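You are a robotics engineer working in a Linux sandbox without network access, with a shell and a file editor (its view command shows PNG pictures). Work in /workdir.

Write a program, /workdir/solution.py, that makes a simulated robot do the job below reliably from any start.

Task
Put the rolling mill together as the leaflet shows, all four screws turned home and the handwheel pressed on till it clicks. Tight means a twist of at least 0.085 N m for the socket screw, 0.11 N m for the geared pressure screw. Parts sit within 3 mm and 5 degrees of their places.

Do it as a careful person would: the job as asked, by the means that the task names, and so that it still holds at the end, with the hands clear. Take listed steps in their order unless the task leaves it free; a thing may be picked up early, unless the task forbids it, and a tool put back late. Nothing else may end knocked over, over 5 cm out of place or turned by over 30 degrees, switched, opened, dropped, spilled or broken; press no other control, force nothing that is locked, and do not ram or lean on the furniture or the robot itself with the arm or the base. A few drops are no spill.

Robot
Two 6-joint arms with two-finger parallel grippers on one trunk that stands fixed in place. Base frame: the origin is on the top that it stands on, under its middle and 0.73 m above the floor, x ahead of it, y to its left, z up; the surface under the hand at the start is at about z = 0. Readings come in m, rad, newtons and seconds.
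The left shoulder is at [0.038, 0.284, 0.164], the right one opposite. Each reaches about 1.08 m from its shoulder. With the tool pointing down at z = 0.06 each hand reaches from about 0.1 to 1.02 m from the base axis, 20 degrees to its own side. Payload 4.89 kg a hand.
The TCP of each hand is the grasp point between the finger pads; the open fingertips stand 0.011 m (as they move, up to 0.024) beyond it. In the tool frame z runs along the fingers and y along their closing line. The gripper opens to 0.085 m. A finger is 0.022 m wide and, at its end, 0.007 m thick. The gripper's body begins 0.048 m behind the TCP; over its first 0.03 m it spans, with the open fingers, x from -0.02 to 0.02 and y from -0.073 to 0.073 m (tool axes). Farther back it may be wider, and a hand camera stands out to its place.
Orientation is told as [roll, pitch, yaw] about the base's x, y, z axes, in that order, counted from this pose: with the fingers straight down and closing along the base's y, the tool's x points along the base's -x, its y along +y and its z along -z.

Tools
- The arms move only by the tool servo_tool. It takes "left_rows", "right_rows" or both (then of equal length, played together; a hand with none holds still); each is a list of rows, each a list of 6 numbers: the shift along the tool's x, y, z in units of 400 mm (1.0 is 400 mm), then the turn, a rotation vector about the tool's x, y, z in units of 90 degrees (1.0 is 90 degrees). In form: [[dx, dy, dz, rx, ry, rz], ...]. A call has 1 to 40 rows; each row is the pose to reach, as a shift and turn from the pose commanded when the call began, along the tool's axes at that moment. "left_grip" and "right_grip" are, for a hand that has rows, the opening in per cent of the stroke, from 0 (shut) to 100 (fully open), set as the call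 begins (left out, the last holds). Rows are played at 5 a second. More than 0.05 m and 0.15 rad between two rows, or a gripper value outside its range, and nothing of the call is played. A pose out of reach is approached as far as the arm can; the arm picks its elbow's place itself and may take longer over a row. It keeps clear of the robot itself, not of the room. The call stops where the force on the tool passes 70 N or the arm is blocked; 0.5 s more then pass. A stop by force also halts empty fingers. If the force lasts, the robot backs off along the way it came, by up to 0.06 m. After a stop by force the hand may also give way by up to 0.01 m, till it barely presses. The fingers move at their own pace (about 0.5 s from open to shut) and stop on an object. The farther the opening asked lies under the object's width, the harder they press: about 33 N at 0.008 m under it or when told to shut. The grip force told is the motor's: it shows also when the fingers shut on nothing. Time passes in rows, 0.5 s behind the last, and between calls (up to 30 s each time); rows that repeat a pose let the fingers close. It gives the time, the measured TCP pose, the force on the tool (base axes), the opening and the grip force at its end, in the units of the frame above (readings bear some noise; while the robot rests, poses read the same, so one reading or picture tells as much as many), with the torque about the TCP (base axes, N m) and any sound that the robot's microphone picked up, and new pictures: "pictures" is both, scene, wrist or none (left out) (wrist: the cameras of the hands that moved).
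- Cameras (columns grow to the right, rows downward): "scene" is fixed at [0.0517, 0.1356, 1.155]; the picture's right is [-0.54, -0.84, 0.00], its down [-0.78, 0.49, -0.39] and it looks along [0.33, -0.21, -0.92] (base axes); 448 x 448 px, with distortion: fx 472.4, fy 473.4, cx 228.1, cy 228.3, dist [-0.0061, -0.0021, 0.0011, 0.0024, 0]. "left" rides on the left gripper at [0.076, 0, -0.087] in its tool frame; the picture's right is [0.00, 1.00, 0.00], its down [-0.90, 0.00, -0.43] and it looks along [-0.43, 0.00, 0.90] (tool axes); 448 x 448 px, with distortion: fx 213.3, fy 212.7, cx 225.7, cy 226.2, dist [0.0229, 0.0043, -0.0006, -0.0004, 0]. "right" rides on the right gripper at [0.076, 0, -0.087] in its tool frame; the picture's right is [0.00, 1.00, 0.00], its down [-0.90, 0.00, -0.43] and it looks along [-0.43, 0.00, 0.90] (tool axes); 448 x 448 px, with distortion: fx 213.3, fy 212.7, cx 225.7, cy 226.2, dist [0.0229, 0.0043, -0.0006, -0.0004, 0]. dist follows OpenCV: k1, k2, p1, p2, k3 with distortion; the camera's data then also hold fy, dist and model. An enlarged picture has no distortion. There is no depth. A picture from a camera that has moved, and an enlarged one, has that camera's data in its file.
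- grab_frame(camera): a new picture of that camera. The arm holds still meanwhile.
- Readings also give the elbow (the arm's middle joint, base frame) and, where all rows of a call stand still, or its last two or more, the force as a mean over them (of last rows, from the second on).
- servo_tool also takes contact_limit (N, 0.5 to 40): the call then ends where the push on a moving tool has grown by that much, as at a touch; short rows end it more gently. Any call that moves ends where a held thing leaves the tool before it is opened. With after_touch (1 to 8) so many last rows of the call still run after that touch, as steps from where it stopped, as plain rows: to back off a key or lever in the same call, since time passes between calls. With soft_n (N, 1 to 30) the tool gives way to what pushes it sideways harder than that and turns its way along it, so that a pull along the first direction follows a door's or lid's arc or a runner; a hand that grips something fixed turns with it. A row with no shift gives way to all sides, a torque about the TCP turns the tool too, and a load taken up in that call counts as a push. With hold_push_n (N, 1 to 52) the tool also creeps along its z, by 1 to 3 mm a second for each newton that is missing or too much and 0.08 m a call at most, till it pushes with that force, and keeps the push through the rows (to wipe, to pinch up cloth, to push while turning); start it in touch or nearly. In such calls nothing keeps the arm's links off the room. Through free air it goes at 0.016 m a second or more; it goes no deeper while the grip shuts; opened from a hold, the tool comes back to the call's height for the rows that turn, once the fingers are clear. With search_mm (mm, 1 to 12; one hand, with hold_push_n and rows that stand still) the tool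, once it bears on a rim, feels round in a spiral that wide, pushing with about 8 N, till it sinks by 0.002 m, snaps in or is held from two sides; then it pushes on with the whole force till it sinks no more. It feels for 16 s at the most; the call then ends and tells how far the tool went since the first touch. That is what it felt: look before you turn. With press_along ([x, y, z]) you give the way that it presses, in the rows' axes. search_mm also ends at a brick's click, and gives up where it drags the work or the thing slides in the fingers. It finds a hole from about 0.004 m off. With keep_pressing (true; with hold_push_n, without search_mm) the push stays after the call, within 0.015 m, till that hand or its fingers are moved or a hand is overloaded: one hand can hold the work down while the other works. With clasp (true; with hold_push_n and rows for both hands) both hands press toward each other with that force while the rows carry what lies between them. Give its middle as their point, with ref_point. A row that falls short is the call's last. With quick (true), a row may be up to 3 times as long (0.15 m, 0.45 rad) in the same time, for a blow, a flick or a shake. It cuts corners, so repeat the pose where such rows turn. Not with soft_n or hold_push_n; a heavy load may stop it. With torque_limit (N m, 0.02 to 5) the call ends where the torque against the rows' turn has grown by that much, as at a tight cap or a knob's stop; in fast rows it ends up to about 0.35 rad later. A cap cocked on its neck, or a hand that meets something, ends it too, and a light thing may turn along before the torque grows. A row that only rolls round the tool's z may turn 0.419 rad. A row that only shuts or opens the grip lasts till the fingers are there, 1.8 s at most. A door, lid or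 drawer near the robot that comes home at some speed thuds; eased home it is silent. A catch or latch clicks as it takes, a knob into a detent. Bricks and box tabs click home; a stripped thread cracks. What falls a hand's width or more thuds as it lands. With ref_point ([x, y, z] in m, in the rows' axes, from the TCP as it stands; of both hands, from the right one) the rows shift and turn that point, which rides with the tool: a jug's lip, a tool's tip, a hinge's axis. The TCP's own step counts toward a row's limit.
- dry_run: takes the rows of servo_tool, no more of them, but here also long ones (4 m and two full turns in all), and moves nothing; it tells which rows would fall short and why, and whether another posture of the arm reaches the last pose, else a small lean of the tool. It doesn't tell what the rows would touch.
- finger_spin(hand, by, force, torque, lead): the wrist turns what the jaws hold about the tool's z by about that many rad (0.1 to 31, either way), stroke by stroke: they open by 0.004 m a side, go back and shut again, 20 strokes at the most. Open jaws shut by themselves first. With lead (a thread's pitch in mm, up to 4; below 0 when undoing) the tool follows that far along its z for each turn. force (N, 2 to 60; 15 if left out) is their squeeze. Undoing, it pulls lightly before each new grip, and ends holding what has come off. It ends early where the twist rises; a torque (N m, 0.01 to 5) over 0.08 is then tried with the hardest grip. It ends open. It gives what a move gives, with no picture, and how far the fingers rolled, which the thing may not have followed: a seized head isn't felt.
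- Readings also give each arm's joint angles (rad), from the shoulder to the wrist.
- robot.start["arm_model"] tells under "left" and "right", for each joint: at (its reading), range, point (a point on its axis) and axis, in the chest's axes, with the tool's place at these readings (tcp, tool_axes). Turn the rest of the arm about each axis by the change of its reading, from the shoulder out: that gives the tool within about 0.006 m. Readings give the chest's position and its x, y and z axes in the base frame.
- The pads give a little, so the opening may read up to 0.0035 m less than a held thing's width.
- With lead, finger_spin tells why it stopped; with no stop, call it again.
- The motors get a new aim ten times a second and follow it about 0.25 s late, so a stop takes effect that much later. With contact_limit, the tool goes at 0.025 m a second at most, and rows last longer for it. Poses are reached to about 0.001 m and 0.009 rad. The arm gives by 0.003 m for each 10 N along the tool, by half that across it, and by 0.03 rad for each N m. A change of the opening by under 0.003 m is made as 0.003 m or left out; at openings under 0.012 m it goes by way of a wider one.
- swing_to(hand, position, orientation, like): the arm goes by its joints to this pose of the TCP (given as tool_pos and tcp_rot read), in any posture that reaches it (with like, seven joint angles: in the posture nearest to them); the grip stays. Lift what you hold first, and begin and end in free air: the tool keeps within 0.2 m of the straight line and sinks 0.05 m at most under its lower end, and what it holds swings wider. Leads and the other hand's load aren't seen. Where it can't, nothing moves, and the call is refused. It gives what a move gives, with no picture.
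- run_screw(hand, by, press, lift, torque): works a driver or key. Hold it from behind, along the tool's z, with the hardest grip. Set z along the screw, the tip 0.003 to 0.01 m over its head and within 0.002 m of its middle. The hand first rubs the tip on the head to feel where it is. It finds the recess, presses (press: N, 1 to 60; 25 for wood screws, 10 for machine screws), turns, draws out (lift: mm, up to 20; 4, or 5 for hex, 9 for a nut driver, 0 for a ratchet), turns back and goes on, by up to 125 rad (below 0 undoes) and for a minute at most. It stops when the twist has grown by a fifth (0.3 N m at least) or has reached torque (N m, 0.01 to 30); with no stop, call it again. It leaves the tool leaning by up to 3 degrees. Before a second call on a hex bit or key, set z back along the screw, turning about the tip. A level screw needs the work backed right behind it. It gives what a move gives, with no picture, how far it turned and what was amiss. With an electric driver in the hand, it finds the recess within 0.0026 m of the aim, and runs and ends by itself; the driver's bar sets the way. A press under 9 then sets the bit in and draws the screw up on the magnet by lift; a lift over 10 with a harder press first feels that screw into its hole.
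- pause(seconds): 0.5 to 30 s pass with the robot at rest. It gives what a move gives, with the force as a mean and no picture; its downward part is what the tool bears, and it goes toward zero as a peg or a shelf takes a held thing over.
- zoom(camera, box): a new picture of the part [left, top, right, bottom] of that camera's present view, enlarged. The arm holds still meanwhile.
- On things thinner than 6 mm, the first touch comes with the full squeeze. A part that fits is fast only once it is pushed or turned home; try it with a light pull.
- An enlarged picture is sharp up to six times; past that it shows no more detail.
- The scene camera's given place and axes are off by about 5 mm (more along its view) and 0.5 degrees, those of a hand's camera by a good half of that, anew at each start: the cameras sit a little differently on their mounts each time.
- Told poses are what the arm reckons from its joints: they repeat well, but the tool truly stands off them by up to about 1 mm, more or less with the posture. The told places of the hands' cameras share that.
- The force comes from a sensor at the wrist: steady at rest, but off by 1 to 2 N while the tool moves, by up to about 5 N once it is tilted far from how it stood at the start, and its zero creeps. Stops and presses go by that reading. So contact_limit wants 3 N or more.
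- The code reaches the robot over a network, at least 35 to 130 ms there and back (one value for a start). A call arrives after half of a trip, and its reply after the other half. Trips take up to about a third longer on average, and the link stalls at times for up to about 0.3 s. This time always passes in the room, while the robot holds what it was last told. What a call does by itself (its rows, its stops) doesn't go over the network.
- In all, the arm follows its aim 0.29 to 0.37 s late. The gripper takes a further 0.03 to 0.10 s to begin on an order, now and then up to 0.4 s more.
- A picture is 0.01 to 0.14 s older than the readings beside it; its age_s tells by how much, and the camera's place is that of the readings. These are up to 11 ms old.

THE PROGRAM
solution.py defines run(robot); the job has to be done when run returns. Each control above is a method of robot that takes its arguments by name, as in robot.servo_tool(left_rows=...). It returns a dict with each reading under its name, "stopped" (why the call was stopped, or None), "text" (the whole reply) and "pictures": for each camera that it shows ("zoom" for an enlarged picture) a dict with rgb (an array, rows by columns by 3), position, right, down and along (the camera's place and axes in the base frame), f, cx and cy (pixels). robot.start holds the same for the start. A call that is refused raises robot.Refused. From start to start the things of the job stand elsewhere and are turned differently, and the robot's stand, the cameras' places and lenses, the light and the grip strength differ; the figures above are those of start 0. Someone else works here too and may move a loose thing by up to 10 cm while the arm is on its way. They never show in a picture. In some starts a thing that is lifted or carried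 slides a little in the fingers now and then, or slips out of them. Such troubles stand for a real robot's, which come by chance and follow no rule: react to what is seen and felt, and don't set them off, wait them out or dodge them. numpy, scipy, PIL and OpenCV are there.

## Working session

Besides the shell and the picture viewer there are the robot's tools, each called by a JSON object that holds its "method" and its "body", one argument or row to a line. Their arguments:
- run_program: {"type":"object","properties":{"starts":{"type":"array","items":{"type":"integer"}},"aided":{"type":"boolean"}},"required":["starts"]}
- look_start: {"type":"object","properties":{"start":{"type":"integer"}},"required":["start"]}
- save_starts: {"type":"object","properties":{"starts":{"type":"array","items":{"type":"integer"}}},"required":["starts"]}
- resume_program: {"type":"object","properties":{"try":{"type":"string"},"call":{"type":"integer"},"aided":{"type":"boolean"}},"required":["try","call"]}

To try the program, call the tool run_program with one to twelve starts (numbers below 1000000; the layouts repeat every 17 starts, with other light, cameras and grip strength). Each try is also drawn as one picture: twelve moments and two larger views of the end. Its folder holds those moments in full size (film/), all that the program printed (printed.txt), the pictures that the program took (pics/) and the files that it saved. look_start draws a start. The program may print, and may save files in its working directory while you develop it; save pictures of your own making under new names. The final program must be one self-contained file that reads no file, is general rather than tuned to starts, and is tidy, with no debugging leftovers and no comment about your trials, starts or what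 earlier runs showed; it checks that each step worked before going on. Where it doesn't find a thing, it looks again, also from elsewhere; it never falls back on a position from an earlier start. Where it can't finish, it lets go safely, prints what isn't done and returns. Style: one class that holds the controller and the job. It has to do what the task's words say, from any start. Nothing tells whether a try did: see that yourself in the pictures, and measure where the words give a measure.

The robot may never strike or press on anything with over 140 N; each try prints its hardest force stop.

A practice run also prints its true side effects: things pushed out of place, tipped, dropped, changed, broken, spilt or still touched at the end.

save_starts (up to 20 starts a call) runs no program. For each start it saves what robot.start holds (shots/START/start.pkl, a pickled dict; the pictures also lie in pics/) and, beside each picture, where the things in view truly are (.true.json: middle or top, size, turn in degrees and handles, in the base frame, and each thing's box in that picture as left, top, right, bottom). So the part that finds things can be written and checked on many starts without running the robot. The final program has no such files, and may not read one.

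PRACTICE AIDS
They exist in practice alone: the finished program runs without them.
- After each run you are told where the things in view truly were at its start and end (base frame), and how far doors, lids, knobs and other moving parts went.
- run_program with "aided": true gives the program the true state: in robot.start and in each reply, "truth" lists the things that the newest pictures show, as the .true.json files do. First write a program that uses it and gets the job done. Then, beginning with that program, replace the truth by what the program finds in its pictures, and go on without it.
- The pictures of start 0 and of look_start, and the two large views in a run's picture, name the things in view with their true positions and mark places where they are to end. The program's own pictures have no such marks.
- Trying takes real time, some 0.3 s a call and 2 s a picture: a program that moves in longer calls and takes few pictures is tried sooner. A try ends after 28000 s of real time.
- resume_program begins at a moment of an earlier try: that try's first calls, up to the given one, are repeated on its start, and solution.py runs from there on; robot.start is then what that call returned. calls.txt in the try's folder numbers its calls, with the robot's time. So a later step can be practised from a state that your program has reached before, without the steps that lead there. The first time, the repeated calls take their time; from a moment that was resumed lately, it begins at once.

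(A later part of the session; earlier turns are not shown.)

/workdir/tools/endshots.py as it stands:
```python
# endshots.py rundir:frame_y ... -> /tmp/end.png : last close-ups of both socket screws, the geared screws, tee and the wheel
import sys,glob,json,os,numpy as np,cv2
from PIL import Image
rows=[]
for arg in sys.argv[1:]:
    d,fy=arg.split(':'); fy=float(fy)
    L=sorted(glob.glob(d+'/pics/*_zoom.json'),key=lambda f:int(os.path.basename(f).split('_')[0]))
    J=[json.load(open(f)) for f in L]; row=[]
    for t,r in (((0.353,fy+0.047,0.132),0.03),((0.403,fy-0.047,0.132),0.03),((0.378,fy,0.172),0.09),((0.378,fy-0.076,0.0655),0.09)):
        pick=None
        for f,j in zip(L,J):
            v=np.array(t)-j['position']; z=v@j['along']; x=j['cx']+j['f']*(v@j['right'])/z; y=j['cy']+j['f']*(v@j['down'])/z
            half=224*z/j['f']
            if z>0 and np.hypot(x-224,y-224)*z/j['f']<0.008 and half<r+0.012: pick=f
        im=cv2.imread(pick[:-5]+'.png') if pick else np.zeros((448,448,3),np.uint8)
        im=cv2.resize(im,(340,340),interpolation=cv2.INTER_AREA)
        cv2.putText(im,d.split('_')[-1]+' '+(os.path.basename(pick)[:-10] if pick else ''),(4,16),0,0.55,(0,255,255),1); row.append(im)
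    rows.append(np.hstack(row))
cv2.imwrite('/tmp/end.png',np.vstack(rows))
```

{"method": "run_program", "body": {
  "starts": [136,137,138,132,133,122],
  "aided": false
}}

```text
start 136: the program ran to its end; ended at 1733 s after 1174 calls; force stops 0; side effects: none; picture: runs/047_start136/film.png
truly, at the start (base frame, m): bronze bearing middle [0.642, 0.243, 0.009], turned 86.0 degrees; white nylon saddle middle [0.504, 0.103, 0.019], turned -78.0 degrees; white nylon saddle middle [0.551, 0.254, 0.019], turned 110.0 degrees; black pressure block middle [0.248, 0.007, 0.009], turned 166.0 degrees; black pressure block middle [0.476, -0.03, 0.009], turned -135.0 degrees; long roller middle [0.278, 0.149, 0.031], turned -177.0 degrees; short roller middle [0.349, 0.164, 0.031], turned -177.0 degrees; red gear guard middle [0.456, 0.237, 0.059], turned 13.0 degrees; blue bridge middle [0.197, -0.094, 0.02], turned 166.0 degrees; geared tee handle middle [0.397, -0.439, 0.027], turned -169.0 degrees; socket screw middle [0.389, -0.324, 0.01], turned -174.0 degrees; socket screw middle [0.224, -0.173, 0.004], turned -175.0 degrees; geared pressure screw middle [0.31, -0.074, 0.021], turned -76.0 degrees; geared pressure screw middle [0.491, -0.154, 0.021], turned 51.0 degrees; black handwheel middle [0.462, -0.292, 0.053], turned 1.0 degrees; yellow hex key middle [0.464, -0.438, 0.064], turned -89.0 degrees
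truly, at the end (base frame, m): bronze bearing middle [0.378, -0.127, 0.057], turned -90.0 degrees; bronze bearing middle [0.378, -0.032, 0.057], turned 90.0 degrees; white nylon saddle middle [0.378, -0.032, 0.085], turned -90.0 degrees; white nylon saddle middle [0.378, -0.127, 0.085], turned 90.0 degrees; black pressure block middle [0.378, -0.127, 0.112], turned -91.0 degrees; long roller middle [0.378, -0.084, 0.066], turned 180.0 degrees; short roller middle [0.378, -0.075, 0.103], turned -180.0 degrees; red gear guard middle [0.379, -0.009, 0.071], turned -90.0 degrees; blue bridge middle [0.378, -0.08, 0.147], turned -90.0 degrees; geared tee handle middle [0.378, -0.081, 0.172], turned 90.0 degrees; geared pressure screw middle [0.378, -0.127, 0.143], turned -122.0 degrees; geared pressure screw middle [0.378, -0.033, 0.143], turned -6.0 degrees; black handwheel middle [0.378, -0.154, 0.066], turned 180.0 degrees; pearl thumb nut middle [0.298, 0.48, 0.121], turned -90.0 degrees; jade seed pod middle [0.298, 0.48, 0.101], turned -90.0 degrees; gilt stamen crown middle [0.298, 0.48, 0.092], turned -67.0 degrees
The bearing is fitted.
The bearing is fitted.
The long roller is fitted.
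The saddle is fitted.
The saddle is fitted.
The short roller is fitted.
The block is fitted.
The block is fitted.
The guard is fitted.
The bridge is fitted.
The socket screw is fitted.
trying again: the socket screw is not where it was
trying again: the fingers find no hold on the socket screw
trying again: the socket screw is not where it was
trying again: the socket screw is not where it was
trying again: the fingers missed the socket screw
trying again: the socket screw is not where it was
The socket screw is fitted.
The geared screw is fitted.
The geared screw is fitted.
The tee is fitted.
The wheel is fitted.
The rolling mill is put together.

start 137: the program ran to its end; ended at 1419 s after 988 calls; force stops 0; side effects: none; picture: runs/047_start137/film.png
truly, at the start (base frame, m): bronze bearing middle [0.481, -0.404, 0.009], turned -176.0 degrees; bronze bearing middle [0.467, -0.323, 0.009], turned 108.0 degrees; white nylon saddle middle [0.452, -0.197, 0.019], turned 108.0 degrees; white nylon saddle middle [0.695, -0.239, 0.019], turned -116.0 degrees; black pressure block middle [0.273, -0.42, 0.009], turned -162.0 degrees; black pressure block middle [0.162, -0.53, 0.009], turned -102.0 degrees; long roller middle [0.198, -0.24, 0.031], turned 154.0 degrees; short roller middle [0.268, -0.262, 0.031], turned 154.0 degrees; red gear guard middle [0.468, -0.547, 0.059], turned -170.0 degrees; blue bridge middle [0.303, -0.654, 0.034], turned -117.0 degrees; geared tee handle middle [0.416, -0.877, 0.025], turned -180.0 degrees; socket screw middle [0.458, -0.609, 0.008], turned 44.0 degrees; socket screw middle [0.198, -0.85, 0.004], turned -103.0 degrees; geared pressure screw middle [0.165, -0.641, 0.021], turned -103.0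 degrees; geared pressure screw middle [0.24, -0.537, 0.021], turned 149.0 degrees; black handwheel middle [0.481, -0.68, 0.053], turned 0.0 degrees
truly, at the end (base frame, m): bronze bearing middle [0.378, -0.432, 0.057], turned 90.0 degrees; bronze bearing middle [0.378, -0.527, 0.057], turned 90.0 degrees; white nylon saddle middle [0.378, -0.432, 0.085], turned 90.0 degrees; white nylon saddle middle [0.378, -0.527, 0.085], turned 90.0 degrees; black pressure block middle [0.378, -0.432, 0.112], turned 90.0 degrees; black pressure block middle [0.378, -0.527, 0.112], turned -90.0 degrees; long roller middle [0.378, -0.484, 0.066], turned -180.0 degrees; short roller middle [0.378, -0.474, 0.103], turned 0.0 degrees; red gear guard middle [0.378, -0.41, 0.071], turned -90.0 degrees; blue bridge middle [0.378, -0.48, 0.147], turned 90.0 degrees; geared tee handle middle [0.378, -0.48, 0.172], turned 90.0 degrees; socket screw middle [0.353, -0.433, 0.132], turned 20.0 degrees; geared pressure screw middle [0.378, -0.433, 0.143], turned -64.0 degrees; geared pressure screw middle [0.378, -0.527, 0.143], turned 147.0 degrees; black handwheel middle [0.378, -0.554, 0.066], turned -180.0 degrees; yellow hex key middle [0.479, -0.826, 0.064], turned -90.0 degrees
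The bearing is fitted.
The bearing is fitted.
The long roller is fitted.
The saddle is fitted.
The saddle is fitted.
The short roller is fitted.
trying again: the block slipped out
The block is fitted.
The block is fitted.
The guard is fitted.
The bridge is fitted.
The socket screw is fitted.
trying again: the socket screw is not where it was
trying again: the fingers missed the socket screw
The socket screw is fitted.
The geared screw is fitted.
The geared screw is fitted.
The tee is fitted.
The wheel is fitted.
The rolling mill is put together.

start 138: the program ran to its end; ended at 1361 s after 898 calls; force stops 0; side effects: none; picture: runs/047_start138/film.png
truly, at the start (base frame, m): bronze bearing middle [0.35, 0.136, 0.009], turned 71.0 degrees; bronze bearing middle [0.52, 0.185, 0.009], turned -20.0 degrees; white nylon saddle middle [0.649, 0.26, 0.019], turned -137.0 degrees; white nylon saddle middle [0.507, -0.083, 0.019], turned -18.0 degrees; black pressure block middle [0.419, 0.144, 0.009], turned -98.0 degrees; black pressure block middle [0.511, 0.053, 0.009], turned -84.0 degrees; long roller middle [0.193, 0.145, 0.031], turned -172.0 degrees; short roller middle [0.262, 0.166, 0.031], turned -172.0 degrees; red gear guard middle [0.393, 0.24, 0.059], turned -74.0 degrees; blue bridge middle [0.154, -0.246, 0.023], turned -118.0 degrees; geared tee handle middle [0.308, -0.433, 0.027], turned -171.0 degrees; socket screw middle [0.36, -0.286, 0.01], turned -45.0 degrees; socket screw middle [0.189, -0.112, 0.004], turned 171.0 degrees; geared pressure screw middle [0.269, -0.096, 0.021], turned 11.0 degrees; geared pressure screw middle [0.439, 0.039, 0.021], turned 103.0 degrees; black handwheel middle [0.435, -0.27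, 0.053], turned -4.0 degrees
truly, at the end (base frame, m): bronze bearing middle [0.378, -0.127, 0.057], turned 90.0 degrees; bronze bearing middle [0.378, -0.032, 0.057], turned 90.0 degrees; white nylon saddle middle [0.378, -0.127, 0.085], turned 90.0 degrees; white nylon saddle middle [0.378, -0.032, 0.085], turned 90.0 degrees; black pressure block middle [0.378, -0.033, 0.112], turned -90.0 degrees; black pressure block middle [0.378, -0.127, 0.112], turned -90.0 degrees; long roller middle [0.378, -0.084, 0.066], turned -180.0 degrees; short roller middle [0.378, -0.074, 0.103], turned 0.0 degrees; red gear guard middle [0.379, -0.009, 0.071], turned -90.0 degrees; blue bridge middle [0.378, -0.08, 0.147], turned -90.0 degrees; geared tee handle middle [0.378, -0.081, 0.172], turned -90.0 degrees; socket screw middle [0.403, -0.127, 0.132], turned -62.0 degrees; geared pressure screw middle [0.378, -0.033, 0.143], turned -72.0 degrees; geared pressure screw middle [0.378, -0.127, 0.143], turned -24.0 degrees; black handwheel middle [0.378, -0.154, 0.066], turned 180.0 degrees; pearl thumb nut middle [0.298, 0.48, 0.121], turned -90.0 degrees
The bearing is fitted.
The bearing is fitted.
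The long roller is fitted.
The saddle is fitted.
The saddle is fitted.
The short roller is fitted.
The block is fitted.
The block is fitted.
The guard is fitted.
The bridge is fitted.
The socket screw is fitted.
The socket screw is fitted.
The geared screw is fitted.
The geared screw is fitted.
The tee is fitted.
The wheel is fitted.
The rolling mill is put together.

start 132: the program ran to its end; ended at 1339 s after 924 calls; force stops 0; side effects: none; picture: runs/047_start132/film.png
truly, at the start (base frame, m): bronze bearing middle [0.473, -0.03, 0.009], turned 102.0 degrees; bronze bearing middle [0.493, 0.108, 0.009], turned 87.0 degrees; white nylon saddle middle [0.642, 0.157, 0.019], turned 138.0 degrees; white nylon saddle middle [0.479, 0.247, 0.019], turned 129.0 degrees; black pressure block middle [0.212, -0.104, 0.009], turned 2.0 degrees; black pressure block middle [0.405, 0.183, 0.009], turned 48.0 degrees; long roller middle [0.205, 0.088, 0.031], turned -148.0 degrees; short roller middle [0.261, 0.135, 0.031], turned -148.0 degrees; red gear guard middle [0.604, 0.227, 0.059], turned 104.0 degrees; blue bridge middle [0.291, -0.228, 0.032], turned -113.0 degrees; geared tee handle middle [0.382, -0.472, 0.026], turned 129.0 degrees; socket screw middle [0.388, -0.179, 0.004], turned 159.0 degrees; socket screw middle [0.467, -0.374, 0.01], turned 65.0 degrees; geared pressure screw middle [0.097, -0.101, 0.021], turned 136.0 degrees; black handwheel middle [0.481, -0.28, 0.053], turned 0.0 degrees; yellow hex key middle [0.479, -0.426, 0.064], turned -90.0 degrees
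truly, at the end (base frame, m): bronze bearing middle [0.378, -0.127, 0.057], turned 90.0 degrees; bronze bearing middle [0.378, -0.032, 0.057], turned 90.0 degrees; white nylon saddle middle [0.378, -0.127, 0.085], turned -90.0 degrees; white nylon saddle middle [0.378, -0.032, 0.085], turned 90.0 degrees; black pressure block middle [0.378, -0.127, 0.112], turned 91.0 degrees; long roller middle [0.378, -0.084, 0.066], turned -180.0 degrees; short roller middle [0.378, -0.073, 0.103], turned 0.0 degrees; red gear guard middle [0.379, -0.009, 0.071], turned -90.0 degrees; blue bridge middle [0.378, -0.08, 0.147], turned 90.0 degrees; geared tee handle middle [0.378, -0.081, 0.172], turned -90.0 degrees; geared pressure screw middle [0.378, -0.127, 0.143], turned -52.0 degrees; geared pressure screw middle [0.378, -0.033, 0.143], turned 142.0 degrees; black handwheel middle [0.378, -0.154, 0.066], turned -180.0 degrees; yellow hex key middle [0.479, -0.426, 0.064], turned -90.0 degrees; lotus leaflet middle [0.617, 0.52, 0.133], turned -90.0 degrees; cloth box middle [0.3, -0.685, 0.025], turned -90.0 degrees
The bearing is fitted.
The bearing is fitted.
The long roller is fitted.
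The saddle is fitted.
The saddle is fitted.
The short roller is fitted.
The block is fitted.
The block is fitted.
The guard is fitted.
The bridge is fitted.
The socket screw is fitted.
trying again: the socket screw slipped out
The socket screw is fitted.
The geared screw is fitted.
The geared screw is fitted.
The tee is fitted.
The wheel is fitted.
The rolling mill is put together.

start 133: the program ran to its end; ended at 1591 s after 1042 calls; force stops 0; side effects: none; picture: runs/047_start133/film.png
truly, at the start (base frame, m): bronze bearing middle [0.282, -0.051, 0.009], turned 172.0 degrees; bronze bearing middle [0.414, 0.316, 0.009], turned -135.0 degrees; white nylon saddle middle [0.523, 0.253, 0.019], turned -80.0 degrees; white nylon saddle middle [0.416, 0.227, 0.019], turned -46.0 degrees; black pressure block middle [0.456, 0.054, 0.009], turned 14.0 degrees; black pressure block middle [0.352, 0.109, 0.009], turned -42.0 degrees; long roller middle [0.192, 0.102, 0.031], turned 170.0 degrees; short roller middle [0.265, 0.1, 0.031], turned 170.0 degrees; red gear guard middle [0.642, 0.206, 0.059], turned 136.0 degrees; blue bridge middle [0.361, -0.43, 0.026], turned -130.0 degrees; geared tee handle middle [0.489, -0.11, 0.021], turned -178.0 degrees; socket screw middle [0.496, -0.327, 0.01], turned -118.0 degrees; socket screw middle [0.191, -0.262, 0.004], turned -137.0 degrees; geared pressure screw middle [0.229, -0.454, 0.014], turned -88.0 degrees; black handwheel middle [0.481, -0.28, 0.053], turned 0.0 degrees; yellow hex key middle [0.479, -0.426, 0.064], turned -90.0 degrees
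truly, at the end (base frame, m): bronze bearing middle [0.378, -0.127, 0.057], turned 90.0 degrees; bronze bearing middle [0.378, -0.032, 0.057], turned 90.0 degrees; white nylon saddle middle [0.378, -0.127, 0.085], turned -90.0 degrees; white nylon saddle middle [0.378, -0.032, 0.085], turned -90.0 degrees; black pressure block middle [0.378, -0.032, 0.112], turned -90.0 degrees; black pressure block middle [0.378, -0.127, 0.112], turned -90.0 degrees; long roller middle [0.378, -0.084, 0.066], turned -180.0 degrees; short roller middle [0.378, -0.075, 0.103], turned -180.0 degrees; red gear guard middle [0.379, -0.01, 0.071], turned -90.0 degrees; blue bridge middle [0.378, -0.08, 0.147], turned -90.0 degrees; geared tee handle middle [0.378, -0.08, 0.172], turned 90.0 degrees; socket screw middle [0.403, -0.127, 0.132], turned -79.0 degrees; geared pressure screw middle [0.378, -0.033, 0.143], turned -83.0 degrees; geared pressure screw middle [0.378, -0.127, 0.143], turned -105.0 degrees; black handwheel middle [0.378, -0.154, 0.066], turned -180.0 degrees; pearl thumb nut middle [0.298, 0.48, 0.121], turned -90.0 degrees
The bearing is fitted.
The bearing is fitted.
The long roller is fitted.
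The saddle is fitted.
The saddle is fitted.
The short roller is fitted.
The block is fitted.
The block is fitted.
The guard is fitted.
trying again: the bridge slipped out
The bridge is fitted.
The socket screw is fitted.
trying again: the socket screw slipped out
The socket screw is fitted.
trying again: the geared screw slipped out
The geared screw is fitted.
The geared screw is fitted.
The tee is fitted.
The wheel is fitted.
The rolling mill is put together.

start 122: the program ran to its end; ended at 1410 s after 918 calls; force stops 0; side effects: none; picture: runs/047_start122/film.png
truly, at the start (base frame, m): bronze bearing middle [0.406, 0.19, 0.009], turned 77.0 degrees; bronze bearing middle [0.675, 0.253, 0.009], turned 77.0 degrees; white nylon saddle middle [0.626, 0.195, 0.019], turned -97.0 degrees; white nylon saddle middle [0.467, 0.158, 0.019], turned 60.0 degrees; black pressure block middle [0.501, -0.088, 0.009], turned 0.0 degrees; black pressure block middle [0.317, 0.111, 0.009], turned 166.0 degrees; long roller middle [0.145, 0.075, 0.031], turned 156.0 degrees; short roller middle [0.215, 0.056, 0.031], turned 156.0 degrees; red gear guard middle [0.326, 0.217, 0.059], turned -8.0 degrees; blue bridge middle [0.233, -0.194, 0.02], turned 57.0 degrees; geared tee handle middle [0.318, -0.402, 0.027], turned -132.0 degrees; socket screw middle [0.126, -0.23, 0.004], turned -119.0 degrees; geared pressure screw middle [0.399, -0.469, 0.021], turned -5.0 degrees; geared pressure screw middle [0.445, -0.334, 0.027], turned 41.0 degrees; black handwheel middle [0.481, -0.28, 0.053], turned 0.0 degrees; yellow hex key middle [0.477, -0.425, 0.064], turned -90.0 degrees
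truly, at the end (base frame, m): bronze bearing middle [0.378, -0.032, 0.057], turned -90.0 degrees; bronze bearing middle [0.378, -0.127, 0.057], turned 90.0 degrees; white nylon saddle middle [0.378, -0.127, 0.085], turned -90.0 degrees; white nylon saddle middle [0.378, -0.032, 0.085], turned -90.0 degrees; black pressure block middle [0.378, -0.033, 0.112], turned -90.0 degrees; black pressure block middle [0.378, -0.127, 0.112], turned 91.0 degrees; long roller middle [0.378, -0.084, 0.066], turned -180.0 degrees; short roller middle [0.378, -0.075, 0.103], turned -180.0 degrees; red gear guard middle [0.379, -0.009, 0.071], turned -90.0 degrees; blue bridge middle [0.378, -0.08, 0.147], turned 90.0 degrees; geared tee handle middle [0.378, -0.08, 0.172], turned 90.0 degrees; geared pressure screw middle [0.378, -0.127, 0.143], turned -47.0 degrees; geared pressure screw middle [0.378, -0.033, 0.143], turned 15.0 degrees; black handwheel middle [0.379, -0.154, 0.066], turned -180.0 degrees; pearl thumb nut middle [0.298, 0.48, 0.121], turned -90.0 degrees; jade seed pod middle [0.298, 0.48, 0.101], turned -90.0 degrees
The bearing is fitted.
The bearing is fitted.
The long roller is fitted.
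The saddle is fitted.
The saddle is fitted.
The short roller is fitted.
The block is fitted.
The block is fitted.
The guard is fitted.
The bridge is fitted.
The socket screw is fitted.
The socket screw is fitted.
trying again: the geared screw slipped out
The geared screw is fitted.
The geared screw is fitted.
The tee is fitted.
The wheel is fitted.
The rolling mill is put together.
```

```bash
cd /workdir; python tools/endshots.py runs/047_start136:-0.08 runs/047_start137:-0.48 runs/047_start138:-0.08 runs/047_start132:-0.08 runs/047_start133:-0.08 runs/047_start122:-0.08; python -c "
import cv2; im=cv2.imread('/tmp/end.png'); cv2.imwrite('/tmp/end.png',cv2.resize(im,None,fx=0.8,fy=0.8,interpolation=cv2.INTER_AREA))"
```

```text
(no output)
```

View /tmp/end.png

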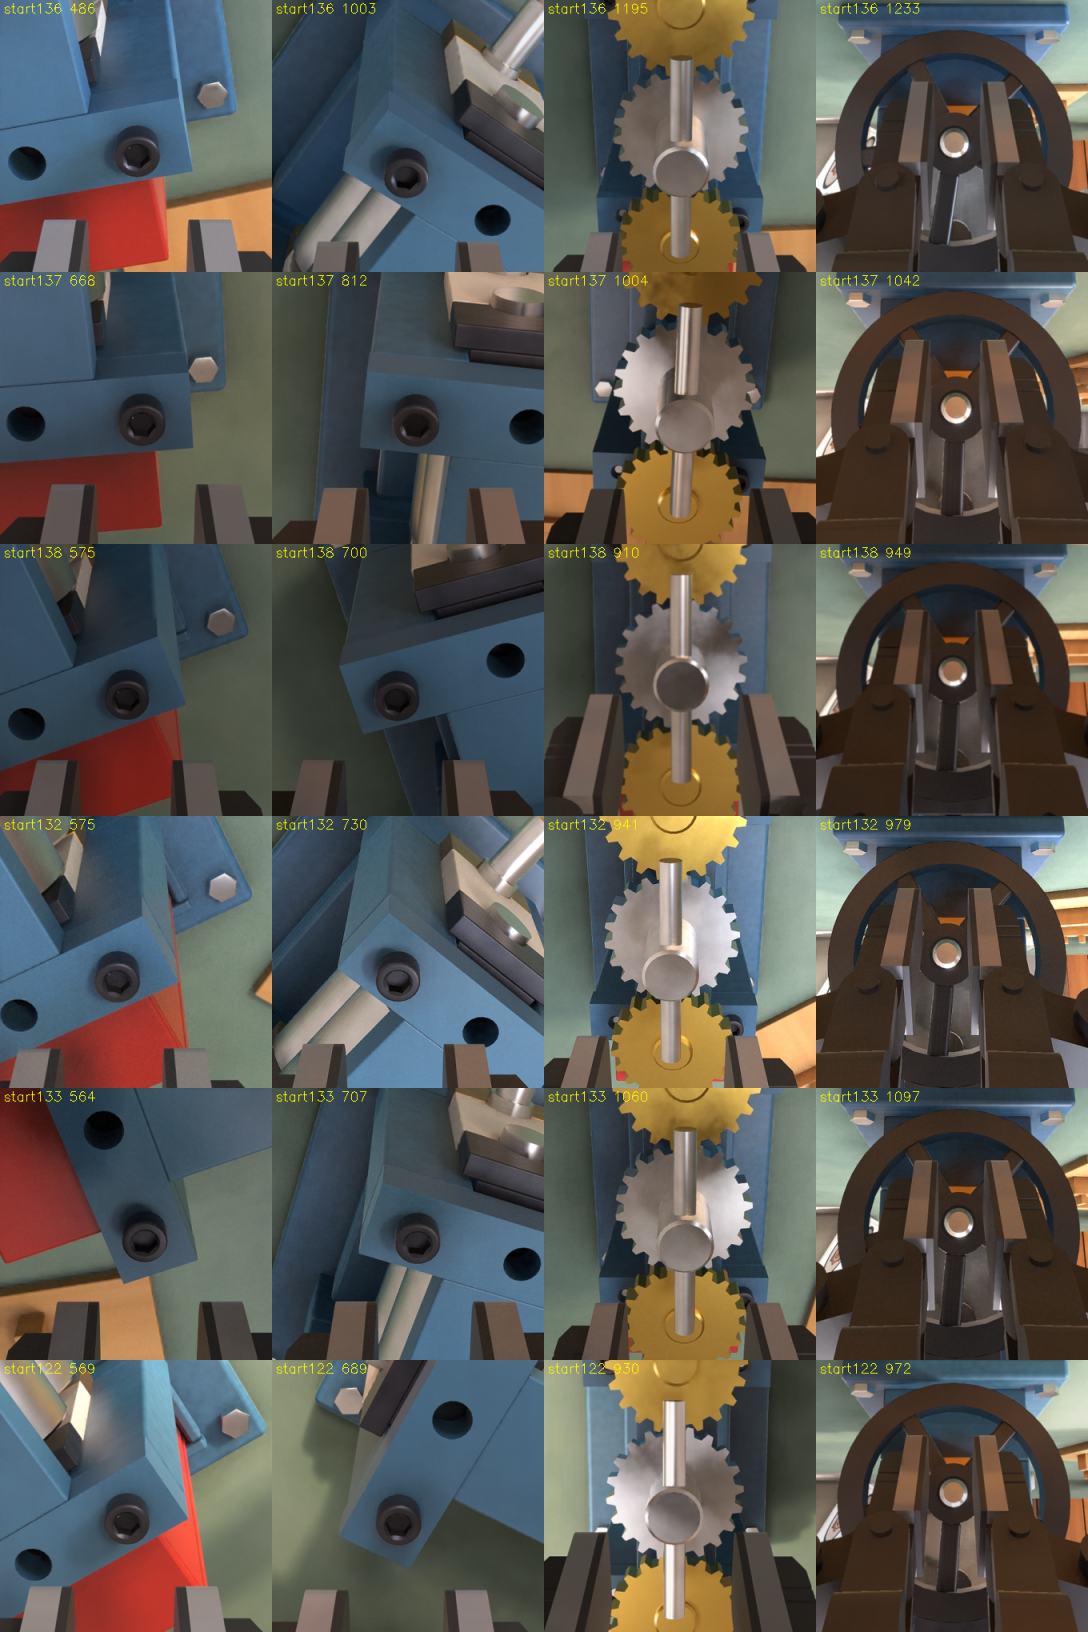

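{"method": "run_program", "body": {
  "starts": [124,126,128,129,135,140],
  "aided": false
}}

```text
start 124: the program ran to its end; ended at 1379 s after 853 calls; force stops 0; side effects: none; picture: runs/048_start124/film.png
truly, at the start (base frame, m): bronze bearing middle [0.149, -0.129, 0.009], turned 158.0 degrees; bronze bearing middle [0.548, 0.05, 0.009], turned -178.0 degrees; white nylon saddle middle [0.456, -0.092, 0.019], turned 114.0 degrees; white nylon saddle middle [0.497, -0.16, 0.019], turned -63.0 degrees; black pressure block middle [0.482, -0.281, 0.009], turned 42.0 degrees; black pressure block middle [0.264, -0.258, 0.009], turned -6.0 degrees; long roller middle [0.257, -0.029, 0.031], turned -179.0 degrees; short roller middle [0.329, -0.017, 0.031], turned -179.0 degrees; red gear guard middle [0.269, -0.198, 0.059], turned -65.0 degrees; blue bridge middle [0.243, -0.43, 0.029], turned -53.0 degrees; geared tee handle middle [0.431, -0.373, 0.021], turned 102.0 degrees; socket screw middle [0.194, -0.212, 0.004], turned 158.0 degrees; socket screw middle [0.438, -0.686, 0.004], turned 7.0 degrees; geared pressure screw middle [0.142, -0.55, 0.021], turned 15.0 degrees; geared pressure screw middle [0.256, -0.606, 0.027], turned 10.0 degrees; black handwheel middle [0.481, -0.48, 0.053], turned 0.0 degrees
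truly, at the end (base frame, m): bronze bearing middle [0.378, -0.327, 0.057], turned 90.0 degrees; bronze bearing middle [0.378, -0.232, 0.057], turned 90.0 degrees; white nylon saddle middle [0.378, -0.232, 0.085], turned 90.0 degrees; white nylon saddle middle [0.378, -0.327, 0.085], turned 90.0 degrees; black pressure block middle [0.378, -0.233, 0.112], turned -90.0 degrees; black pressure block middle [0.378, -0.327, 0.112], turned 90.0 degrees; long roller middle [0.378, -0.284, 0.066], turned -180.0 degrees; short roller middle [0.378, -0.275, 0.103], turned -180.0 degrees; red gear guard middle [0.378, -0.21, 0.071], turned -90.0 degrees; blue bridge middle [0.378, -0.28, 0.147], turned -90.0 degrees; geared tee handle middle [0.378, -0.28, 0.172], turned -90.0 degrees; socket screw middle [0.353, -0.233, 0.132], turned -14.0 degrees; geared pressure screw middle [0.377, -0.327, 0.143], turned 57.0 degrees; geared pressure screw middle [0.378, -0.233, 0.143], turned 74.0 degrees; black handwheel middle [0.379, -0.354, 0.066], turned -180.0 degrees; yellow hex key middle [0.479, -0.626, 0.064], turned -90.0 degrees
The bearing is fitted.
The bearing is fitted.
The long roller is fitted.
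The saddle is fitted.
The saddle is fitted.
The short roller is fitted.
The block is fitted.
The block is fitted.
The guard is fitted.
The bridge is fitted.
The socket screw is fitted.
The socket screw is fitted.
The geared screw is fitted.
The geared screw is fitted.
The tee is fitted.
The wheel is fitted.
The rolling mill is put together.

start 126: the program ran to its end; ended at 1459 s after 934 calls; force stops 0; side effects: none; picture: runs/048_start126/film.png
truly, at the start (base frame, m): bronze bearing middle [0.461, 0.126, 0.009], turned 15.0 degrees; bronze bearing middle [0.547, 0.246, 0.009], turned -6.0 degrees; white nylon saddle middle [0.431, 0.351, 0.019], turned -98.0 degrees; white nylon saddle middle [0.627, 0.116, 0.019], turned -63.0 degrees; black pressure block middle [0.098, 0.064, 0.009], turned -161.0 degrees; black pressure block middle [0.213, -0.105, 0.009], turned 101.0 degrees; long roller middle [0.305, 0.147, 0.031], turned -168.0 degrees; short roller middle [0.374, 0.173, 0.031], turned -168.0 degrees; red gear guard middle [0.615, 0.253, 0.059], turned 61.0 degrees; blue bridge middle [0.474, -0.149, 0.029], turned 169.0 degrees; geared tee handle middle [0.392, -0.458, 0.027], turned 127.0 degrees; socket screw middle [0.181, -0.378, 0.004], turned -128.0 degrees; socket screw middle [0.473, -0.317, 0.01], turned -38.0 degrees; geared pressure screw middle [0.08, -0.164, 0.021], turned -122.0 degrees; geared pressure screw middle [0.346, -0.282, 0.027], turned 143.0 degrees; black handwheel middle [0.481, -0.28, 0.053], turned 0.0 degrees
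truly, at the end (base frame, m): bronze bearing middle [0.378, -0.032, 0.057], turned 90.0 degrees; bronze bearing middle [0.378, -0.127, 0.057], turned -90.0 degrees; white nylon saddle middle [0.378, -0.127, 0.085], turned 90.0 degrees; white nylon saddle middle [0.378, -0.032, 0.085], turned -90.0 degrees; black pressure block middle [0.378, -0.127, 0.112], turned 90.0 degrees; long roller middle [0.378, -0.084, 0.066], turned -180.0 degrees; short roller middle [0.378, -0.074, 0.103], turned -180.0 degrees; red gear guard middle [0.378, -0.009, 0.071], turned -90.0 degrees; blue bridge middle [0.378, -0.08, 0.147], turned -90.0 degrees; geared tee handle middle [0.378, -0.081, 0.172], turned 90.0 degrees; geared pressure screw middle [0.378, -0.127, 0.143], turned -174.0 degrees; geared pressure screw middle [0.378, -0.033, 0.143], turned -38.0 degrees; black handwheel middle [0.378, -0.154, 0.066], turned -180.0 degrees; pearl thumb nut middle [0.298, 0.48, 0.121], turned -90.0 degrees; jade seed pod middle [0.298, 0.48, 0.101], turned -90.0 degrees; gilt stamen crown middle [0.298, 0.48, 0.092], turned -67.0 degrees
The bearing is fitted.
The bearing is fitted.
The long roller is fitted.
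The saddle is fitted.
The saddle is fitted.
The short roller is fitted.
The block is fitted.
The block is fitted.
The guard is fitted.
The bridge is fitted.
The socket screw is fitted.
The socket screw is fitted.
The geared screw is fitted.
The geared screw is fitted.
The tee is fitted.
The wheel is fitted.
The rolling mill is put together.

start 128: the program ran to its end; ended at 1341 s after 870 calls; force stops 0; side effects: none; picture: runs/048_start128/film.png
truly, at the start (base frame, m): bronze bearing middle [0.503, 0.216, 0.009], turned 0.0 degrees; bronze bearing middle [0.198, 0.268, 0.009], turned -17.0 degrees; white nylon saddle middle [0.5, 0.128, 0.019], turned 0.0 degrees; white nylon saddle middle [0.566, 0.173, 0.019], turned 16.0 degrees; black pressure block middle [0.435, 0.114, 0.009], turned -132.0 degrees; black pressure block middle [0.486, 0.044, 0.009], turned 117.0 degrees; long roller middle [0.276, 0.147, 0.031], turned 178.0 degrees; short roller middle [0.348, 0.156, 0.031], turned 178.0 degrees; red gear guard middle [0.677, 0.189, 0.059], turned 124.0 degrees; blue bridge middle [0.267, -0.058, 0.026], turned 126.0 degrees; geared tee handle middle [0.475, -0.149, 0.021], turned 29.0 degrees; socket screw middle [0.433, -0.443, 0.01], turned -169.0 degrees; socket screw middle [0.427, -0.319, 0.01], turned 54.0 degrees; geared pressure screw middle [0.165, -0.249, 0.021], turned 114.0 degrees; geared pressure screw middle [0.361, -0.442, 0.027], turned -155.0 degrees; black handwheel middle [0.481, -0.28, 0.053], turned 0.0 degrees
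truly, at the end (base frame, m): bronze bearing middle [0.378, -0.032, 0.057], turned -90.0 degrees; bronze bearing middle [0.378, -0.127, 0.057], turned -90.0 degrees; white nylon saddle middle [0.378, -0.032, 0.085], turned -90.0 degrees; white nylon saddle middle [0.378, -0.126, 0.085], turned 90.0 degrees; black pressure block middle [0.378, -0.032, 0.112], turned 90.0 degrees; black pressure block middle [0.378, -0.127, 0.112], turned -90.0 degrees; long roller middle [0.378, -0.084, 0.066], turned -180.0 degrees; short roller middle [0.378, -0.074, 0.103], turned -180.0 degrees; red gear guard middle [0.378, -0.01, 0.071], turned -90.0 degrees; blue bridge middle [0.378, -0.08, 0.147], turned 90.0 degrees; geared tee handle middle [0.378, -0.08, 0.172], turned -90.0 degrees; socket screw middle [0.353, -0.033, 0.132], turned 22.0 degrees; geared pressure screw middle [0.378, -0.033, 0.143], turned -60.0 degrees; geared pressure screw middle [0.378, -0.127, 0.143], turned 67.0 degrees; black handwheel middle [0.378, -0.154, 0.066], turned -180.0 degrees; small petal ring middle [0.298, 0.48, 0.083], turned -90.0 degrees
The bearing is fitted.
The bearing is fitted.
The long roller is fitted.
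The saddle is fitted.
The saddle is fitted.
The short roller is fitted.
The block is fitted.
The block is fitted.
The guard is fitted.
The bridge is fitted.
The socket screw is fitted.
The socket screw is fitted.
The geared screw is fitted.
The geared screw is fitted.
The tee is fitted.
The wheel is fitted.
The rolling mill is put together.

start 129: the program ran to its end; ended at 1535 s after 1030 calls; force stops 0; side effects: none; picture: runs/048_start129/film.png
truly, at the start (base frame, m): bronze bearing middle [0.464, -0.209, 0.009], turned 132.0 degrees; bronze bearing middle [0.484, 0.0, 0.009], turned -1.0 degrees; white nylon saddle middle [0.273, -0.362, 0.019], turned 100.0 degrees; white nylon saddle middle [0.551, -0.135, 0.019], turned 11.0 degrees; black pressure block middle [0.464, -0.065, 0.009], turned 71.0 degrees; black pressure block middle [0.544, -0.055, 0.009], turned -140.0 degrees; long roller middle [0.231, -0.154, 0.031], turned 173.0 degrees; short roller middle [0.304, -0.152, 0.031], turned 173.0 degrees; red gear guard middle [0.643, -0.119, 0.059], turned 16.0 degrees; blue bridge middle [0.326, -0.604, 0.032], turned 76.0 degrees; geared tee handle middle [0.132, -0.641, 0.021], turned 51.0 degrees; socket screw middle [0.208, -0.688, 0.004], turned 176.0 degrees; socket screw middle [0.402, -0.764, 0.009], turned -109.0 degrees; geared pressure screw middle [0.482, -0.297, 0.021], turned 98.0 degrees; geared pressure screw middle [0.467, -0.441, 0.021], turned 106.0 degrees; black handwheel middle [0.481, -0.58, 0.053], turned 0.0 degrees
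truly, at the end (base frame, m): bronze bearing middle [0.378, -0.332, 0.057], turned 90.0 degrees; bronze bearing middle [0.378, -0.427, 0.057], turned -90.0 degrees; white nylon saddle middle [0.378, -0.427, 0.085], turned 90.0 degrees; white nylon saddle middle [0.378, -0.332, 0.085], turned 90.0 degrees; black pressure block middle [0.378, -0.427, 0.112], turned 90.0 degrees; black pressure block middle [0.378, -0.333, 0.112], turned 90.0 degrees; long roller middle [0.378, -0.384, 0.066], turned -180.0 degrees; short roller middle [0.378, -0.375, 0.103], turned -180.0 degrees; red gear guard middle [0.378, -0.309, 0.071], turned -91.0 degrees; blue bridge middle [0.378, -0.38, 0.147], turned 90.0 degrees; geared tee handle middle [0.378, -0.38, 0.172], turned 90.0 degrees; socket screw middle [0.353, -0.333, 0.132], turned 87.0 degrees; geared pressure screw middle [0.378, -0.333, 0.143], turned 18.0 degrees; geared pressure screw middle [0.378, -0.427, 0.143], turned 49.0 degrees; black handwheel middle [0.379, -0.454, 0.066], turned -180.0 degrees; yellow hex key middle [0.478, -0.725, 0.064], turned -90.0 degrees
The bearing is fitted.
The bearing is fitted.
The long roller is fitted.
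The saddle is fitted.
The saddle is fitted.
The short roller is fitted.
The block is fitted.
The block is fitted.
The guard is fitted.
The bridge is fitted.
trying again: the socket screw slipped out
The socket screw is fitted.
The socket screw is fitted.
The geared screw is fitted.
The geared screw is fitted.
The tee is fitted.
trying again: the wheel slipped out
trying again: the fingers missed the wheel
trying again: the fingers missed the wheel
The wheel is fitted.
The rolling mill is put together.

start 135: the program ran to its end; ended at 1375 s after 891 calls; force stops 0; side effects: none; picture: runs/048_start135/film.png
truly, at the start (base frame, m): bronze bearing middle [0.451, 0.245, 0.009], turned 77.0 degrees; bronze bearing middle [0.603, 0.204, 0.009], turned -149.0 degrees; white nylon saddle middle [0.251, -0.137, 0.019], turned 178.0 degrees; white nylon saddle middle [0.535, 0.152, 0.019], turned -133.0 degrees; black pressure block middle [0.477, 0.029, 0.009], turned -36.0 degrees; black pressure block middle [0.46, 0.315, 0.009], turned -90.0 degrees; long roller middle [0.272, 0.176, 0.031], turned -179.0 degrees; short roller middle [0.343, 0.188, 0.031], turned -179.0 degrees; red gear guard middle [0.538, 0.243, 0.059], turned -5.0 degrees; blue bridge middle [0.238, -0.29, 0.025], turned 107.0 degrees; geared tee handle middle [0.406, -0.453, 0.027], turned -42.0 degrees; socket screw middle [0.45, -0.33, 0.01], turned 163.0 degrees; socket screw middle [0.517, -0.199, 0.007], turned 121.0 degrees; geared pressure screw middle [0.444, -0.127, 0.021], turned 126.0 degrees; geared pressure screw middle [0.326, -0.166, 0.014], turned 166.0 degrees; black handwheel middle [0.481, -0.28, 0.053], turned 0.0 degrees
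truly, at the end (base frame, m): bronze bearing middle [0.378, -0.032, 0.057], turned 90.0 degrees; bronze bearing middle [0.378, -0.127, 0.057], turned 90.0 degrees; white nylon saddle middle [0.378, -0.127, 0.085], turned -90.0 degrees; black pressure block middle [0.378, -0.127, 0.112], turned 90.0 degrees; black pressure block middle [0.378, -0.033, 0.112], turned -90.0 degrees; long roller middle [0.378, -0.084, 0.066], turned 180.0 degrees; short roller middle [0.378, -0.075, 0.103], turned -180.0 degrees; red gear guard middle [0.378, -0.009, 0.071], turned -90.0 degrees; blue bridge middle [0.378, -0.08, 0.147], turned 90.0 degrees; geared tee handle middle [0.378, -0.079, 0.172], turned 90.0 degrees; geared pressure screw middle [0.378, -0.127, 0.143], turned 81.0 degrees; geared pressure screw middle [0.378, -0.033, 0.143], turned 116.0 degrees; black handwheel middle [0.378, -0.154, 0.066], turned 180.0 degrees; jade seed pod middle [0.298, 0.48, 0.101], turned -90.0 degrees; gilt stamen crown middle [0.298, 0.48, 0.092], turned -67.0 degrees; small petal ring middle [0.298, 0.48, 0.083], turned -90.0 degrees
The bearing is fitted.
The bearing is fitted.
The long roller is fitted.
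The saddle is fitted.
The saddle is fitted.
The short roller is fitted.
The block is fitted.
The block is fitted.
The guard is fitted.
The bridge is fitted.
The socket screw is fitted.
trying again: the fingers missed the socket screw
trying again: the socket screw is not where it was
The socket screw is fitted.
The geared screw is fitted.
The geared screw is fitted.
The tee is fitted.
The wheel is fitted.
The rolling mill is put together.

start 140: the program ran to its end; ended at 1364 s after 878 calls; force stops 0; side effects: none; picture: runs/048_start140/film.png
truly, at the start (base frame, m): bronze bearing middle [0.466, 0.149, 0.009], turned -58.0 degrees; bronze bearing middle [0.571, -0.056, 0.009], turned -153.0 degrees; white nylon saddle middle [0.073, -0.062, 0.019], turned -111.0 degrees; white nylon saddle middle [0.489, 0.027, 0.019], turned -42.0 degrees; black pressure block middle [0.644, -0.042, 0.009], turned 2.0 degrees; black pressure block middle [0.579, 0.023, 0.009], turned -91.0 degrees; long roller middle [0.306, -0.037, 0.031], turned -174.0 degrees; short roller middle [0.377, -0.019, 0.031], turned -174.0 degrees; red gear guard middle [0.487, -0.178, 0.059], turned 101.0 degrees; blue bridge middle [0.224, -0.237, 0.02], turned -17.0 degrees; socket screw middle [0.514, -0.408, 0.01], turned -73.0 degrees; socket screw middle [0.486, -0.402, 0.007], turned 67.0 degrees; geared pressure screw middle [0.235, -0.382, 0.021], turned -101.0 degrees; geared pressure screw middle [0.459, -0.556, 0.027], turned 108.0 degrees; black handwheel middle [0.481, -0.48, 0.053], turned 0.0 degrees; yellow hex key middle [0.479, -0.626, 0.064], turned -90.0 degrees
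truly, at the end (base frame, m): bronze bearing middle [0.378, -0.232, 0.057], turned -90.0 degrees; bronze bearing middle [0.378, -0.327, 0.057], turned -90.0 degrees; white nylon saddle middle [0.378, -0.327, 0.085], turned 90.0 degrees; white nylon saddle middle [0.378, -0.232, 0.085], turned 90.0 degrees; black pressure block middle [0.378, -0.327, 0.112], turned 91.0 degrees; black pressure block middle [0.378, -0.233, 0.112], turned -90.0 degrees; long roller middle [0.378, -0.284, 0.066], turned -180.0 degrees; short roller middle [0.378, -0.274, 0.103], turned -180.0 degrees; red gear guard middle [0.378, -0.209, 0.071], turned -90.0 degrees; blue bridge middle [0.378, -0.28, 0.147], turned -90.0 degrees; geared tee handle middle [0.377, -0.28, 0.172], turned -90.0 degrees; socket screw middle [0.353, -0.233, 0.132], turned -45.0 degrees; geared pressure screw middle [0.378, -0.327, 0.143], turned -29.0 degrees; geared pressure screw middle [0.378, -0.233, 0.143], turned 66.0 degrees; black handwheel middle [0.379, -0.354, 0.066], turned -180.0 degrees; yellow hex key middle [0.479, -0.626, 0.064], turned -90.0 degrees
The bearing is fitted.
The bearing is fitted.
The long roller is fitted.
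The saddle is fitted.
The saddle is fitted.
The short roller is fitted.
The block is fitted.
The block is fitted.
The guard is fitted.
The bridge is fitted.
The socket screw is fitted.
The socket screw is fitted.
The geared screw is fitted.
The geared screw is fitted.
The tee is fitted.
The wheel is fitted.
The rolling mill is put together.
```

```bash
cd /workdir; md5sum solution.py /tmp/solution_047.py runs/047_start*/solution.py runs/048_start*/solution.py | awk '{print $1}' | sort | uniq -c; python tools/endshots.py runs/048_start124:-0.28 runs/048_start126:-0.08 runs/048_start128:-0.08 runs/048_start129:-0.38 runs/048_start135:-0.08 runs/048_start140:-0.28; python -c "
import cv2; im=cv2.imread('/tmp/end.png'); cv2.imwrite('/tmp/end.png',cv2.resize(im,None,fx=0.8,fy=0.8,interpolation=cv2.INTER_AREA))"; grep -H "trying again" runs/04[78]_start*/printed.txt | sed 's/runs.04._//; s/.printed.txt:trying again//'; grep -n "open(\|pickle\|truth\|TODO\|debug" solution.py; grep -n "^class \|^def run" solution.py; tail -6 solution.py
```

```text
     14 fd3a7503db582127056c16bb0f27a150
start122: the geared screw slipped out
start132: the socket screw slipped out
start133: the bridge slipped out
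start133: the socket screw slipped out
start133: the geared screw slipped out
start136: the socket screw is not where it was
start136: the fingers find no hold on the socket screw
start136: the socket screw is not where it was
start136: the socket screw is not where it was
start136: the fingers missed the socket screw
start136: the socket screw is not where it was
start137: the block slipped out
start137: the socket screw is not where it was
start137: the fingers missed the socket screw
start129: the socket screw slipped out
start129: the wheel slipped out
start129: the fingers missed the wheel
start129: the fingers missed the wheel
start135: the fingers missed the socket screw
start135: the socket screw is not where it was
1188:class RollingMill:
2401:def run(robot):
            print("The rolling mill is put together.")
        self.withdraw()


def run(robot):
    RollingMill(robot).assemble()
```

View /tmp/end.png

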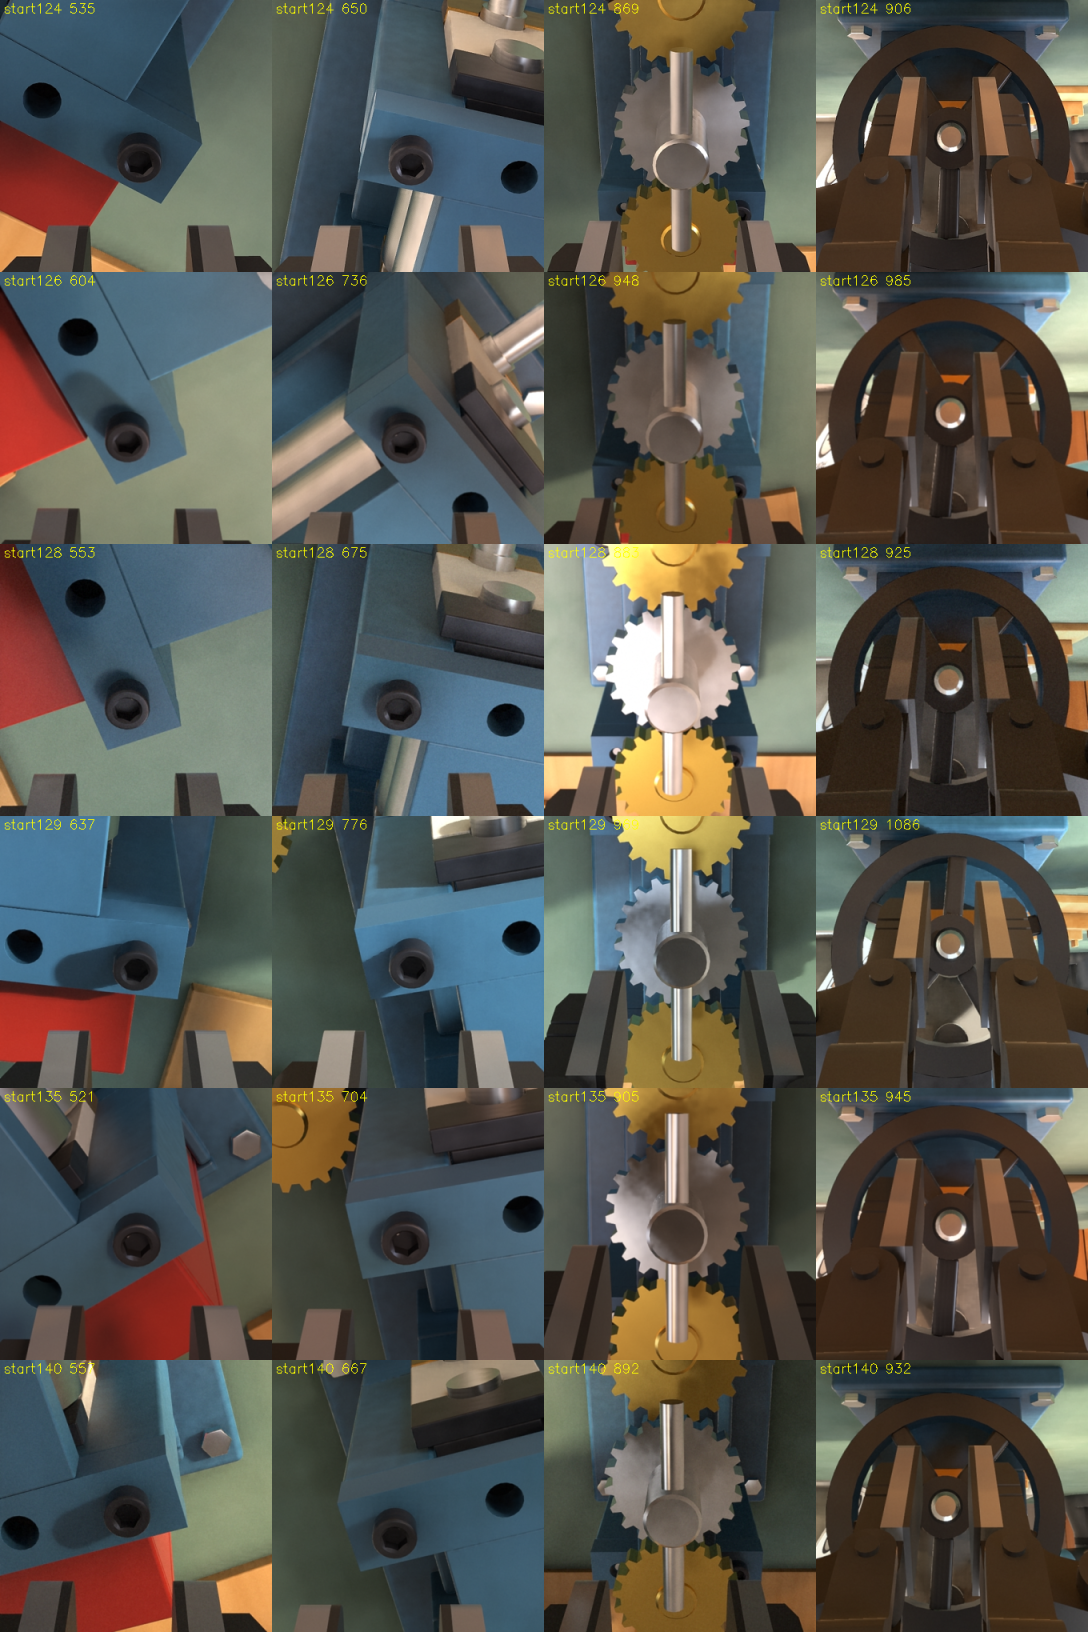

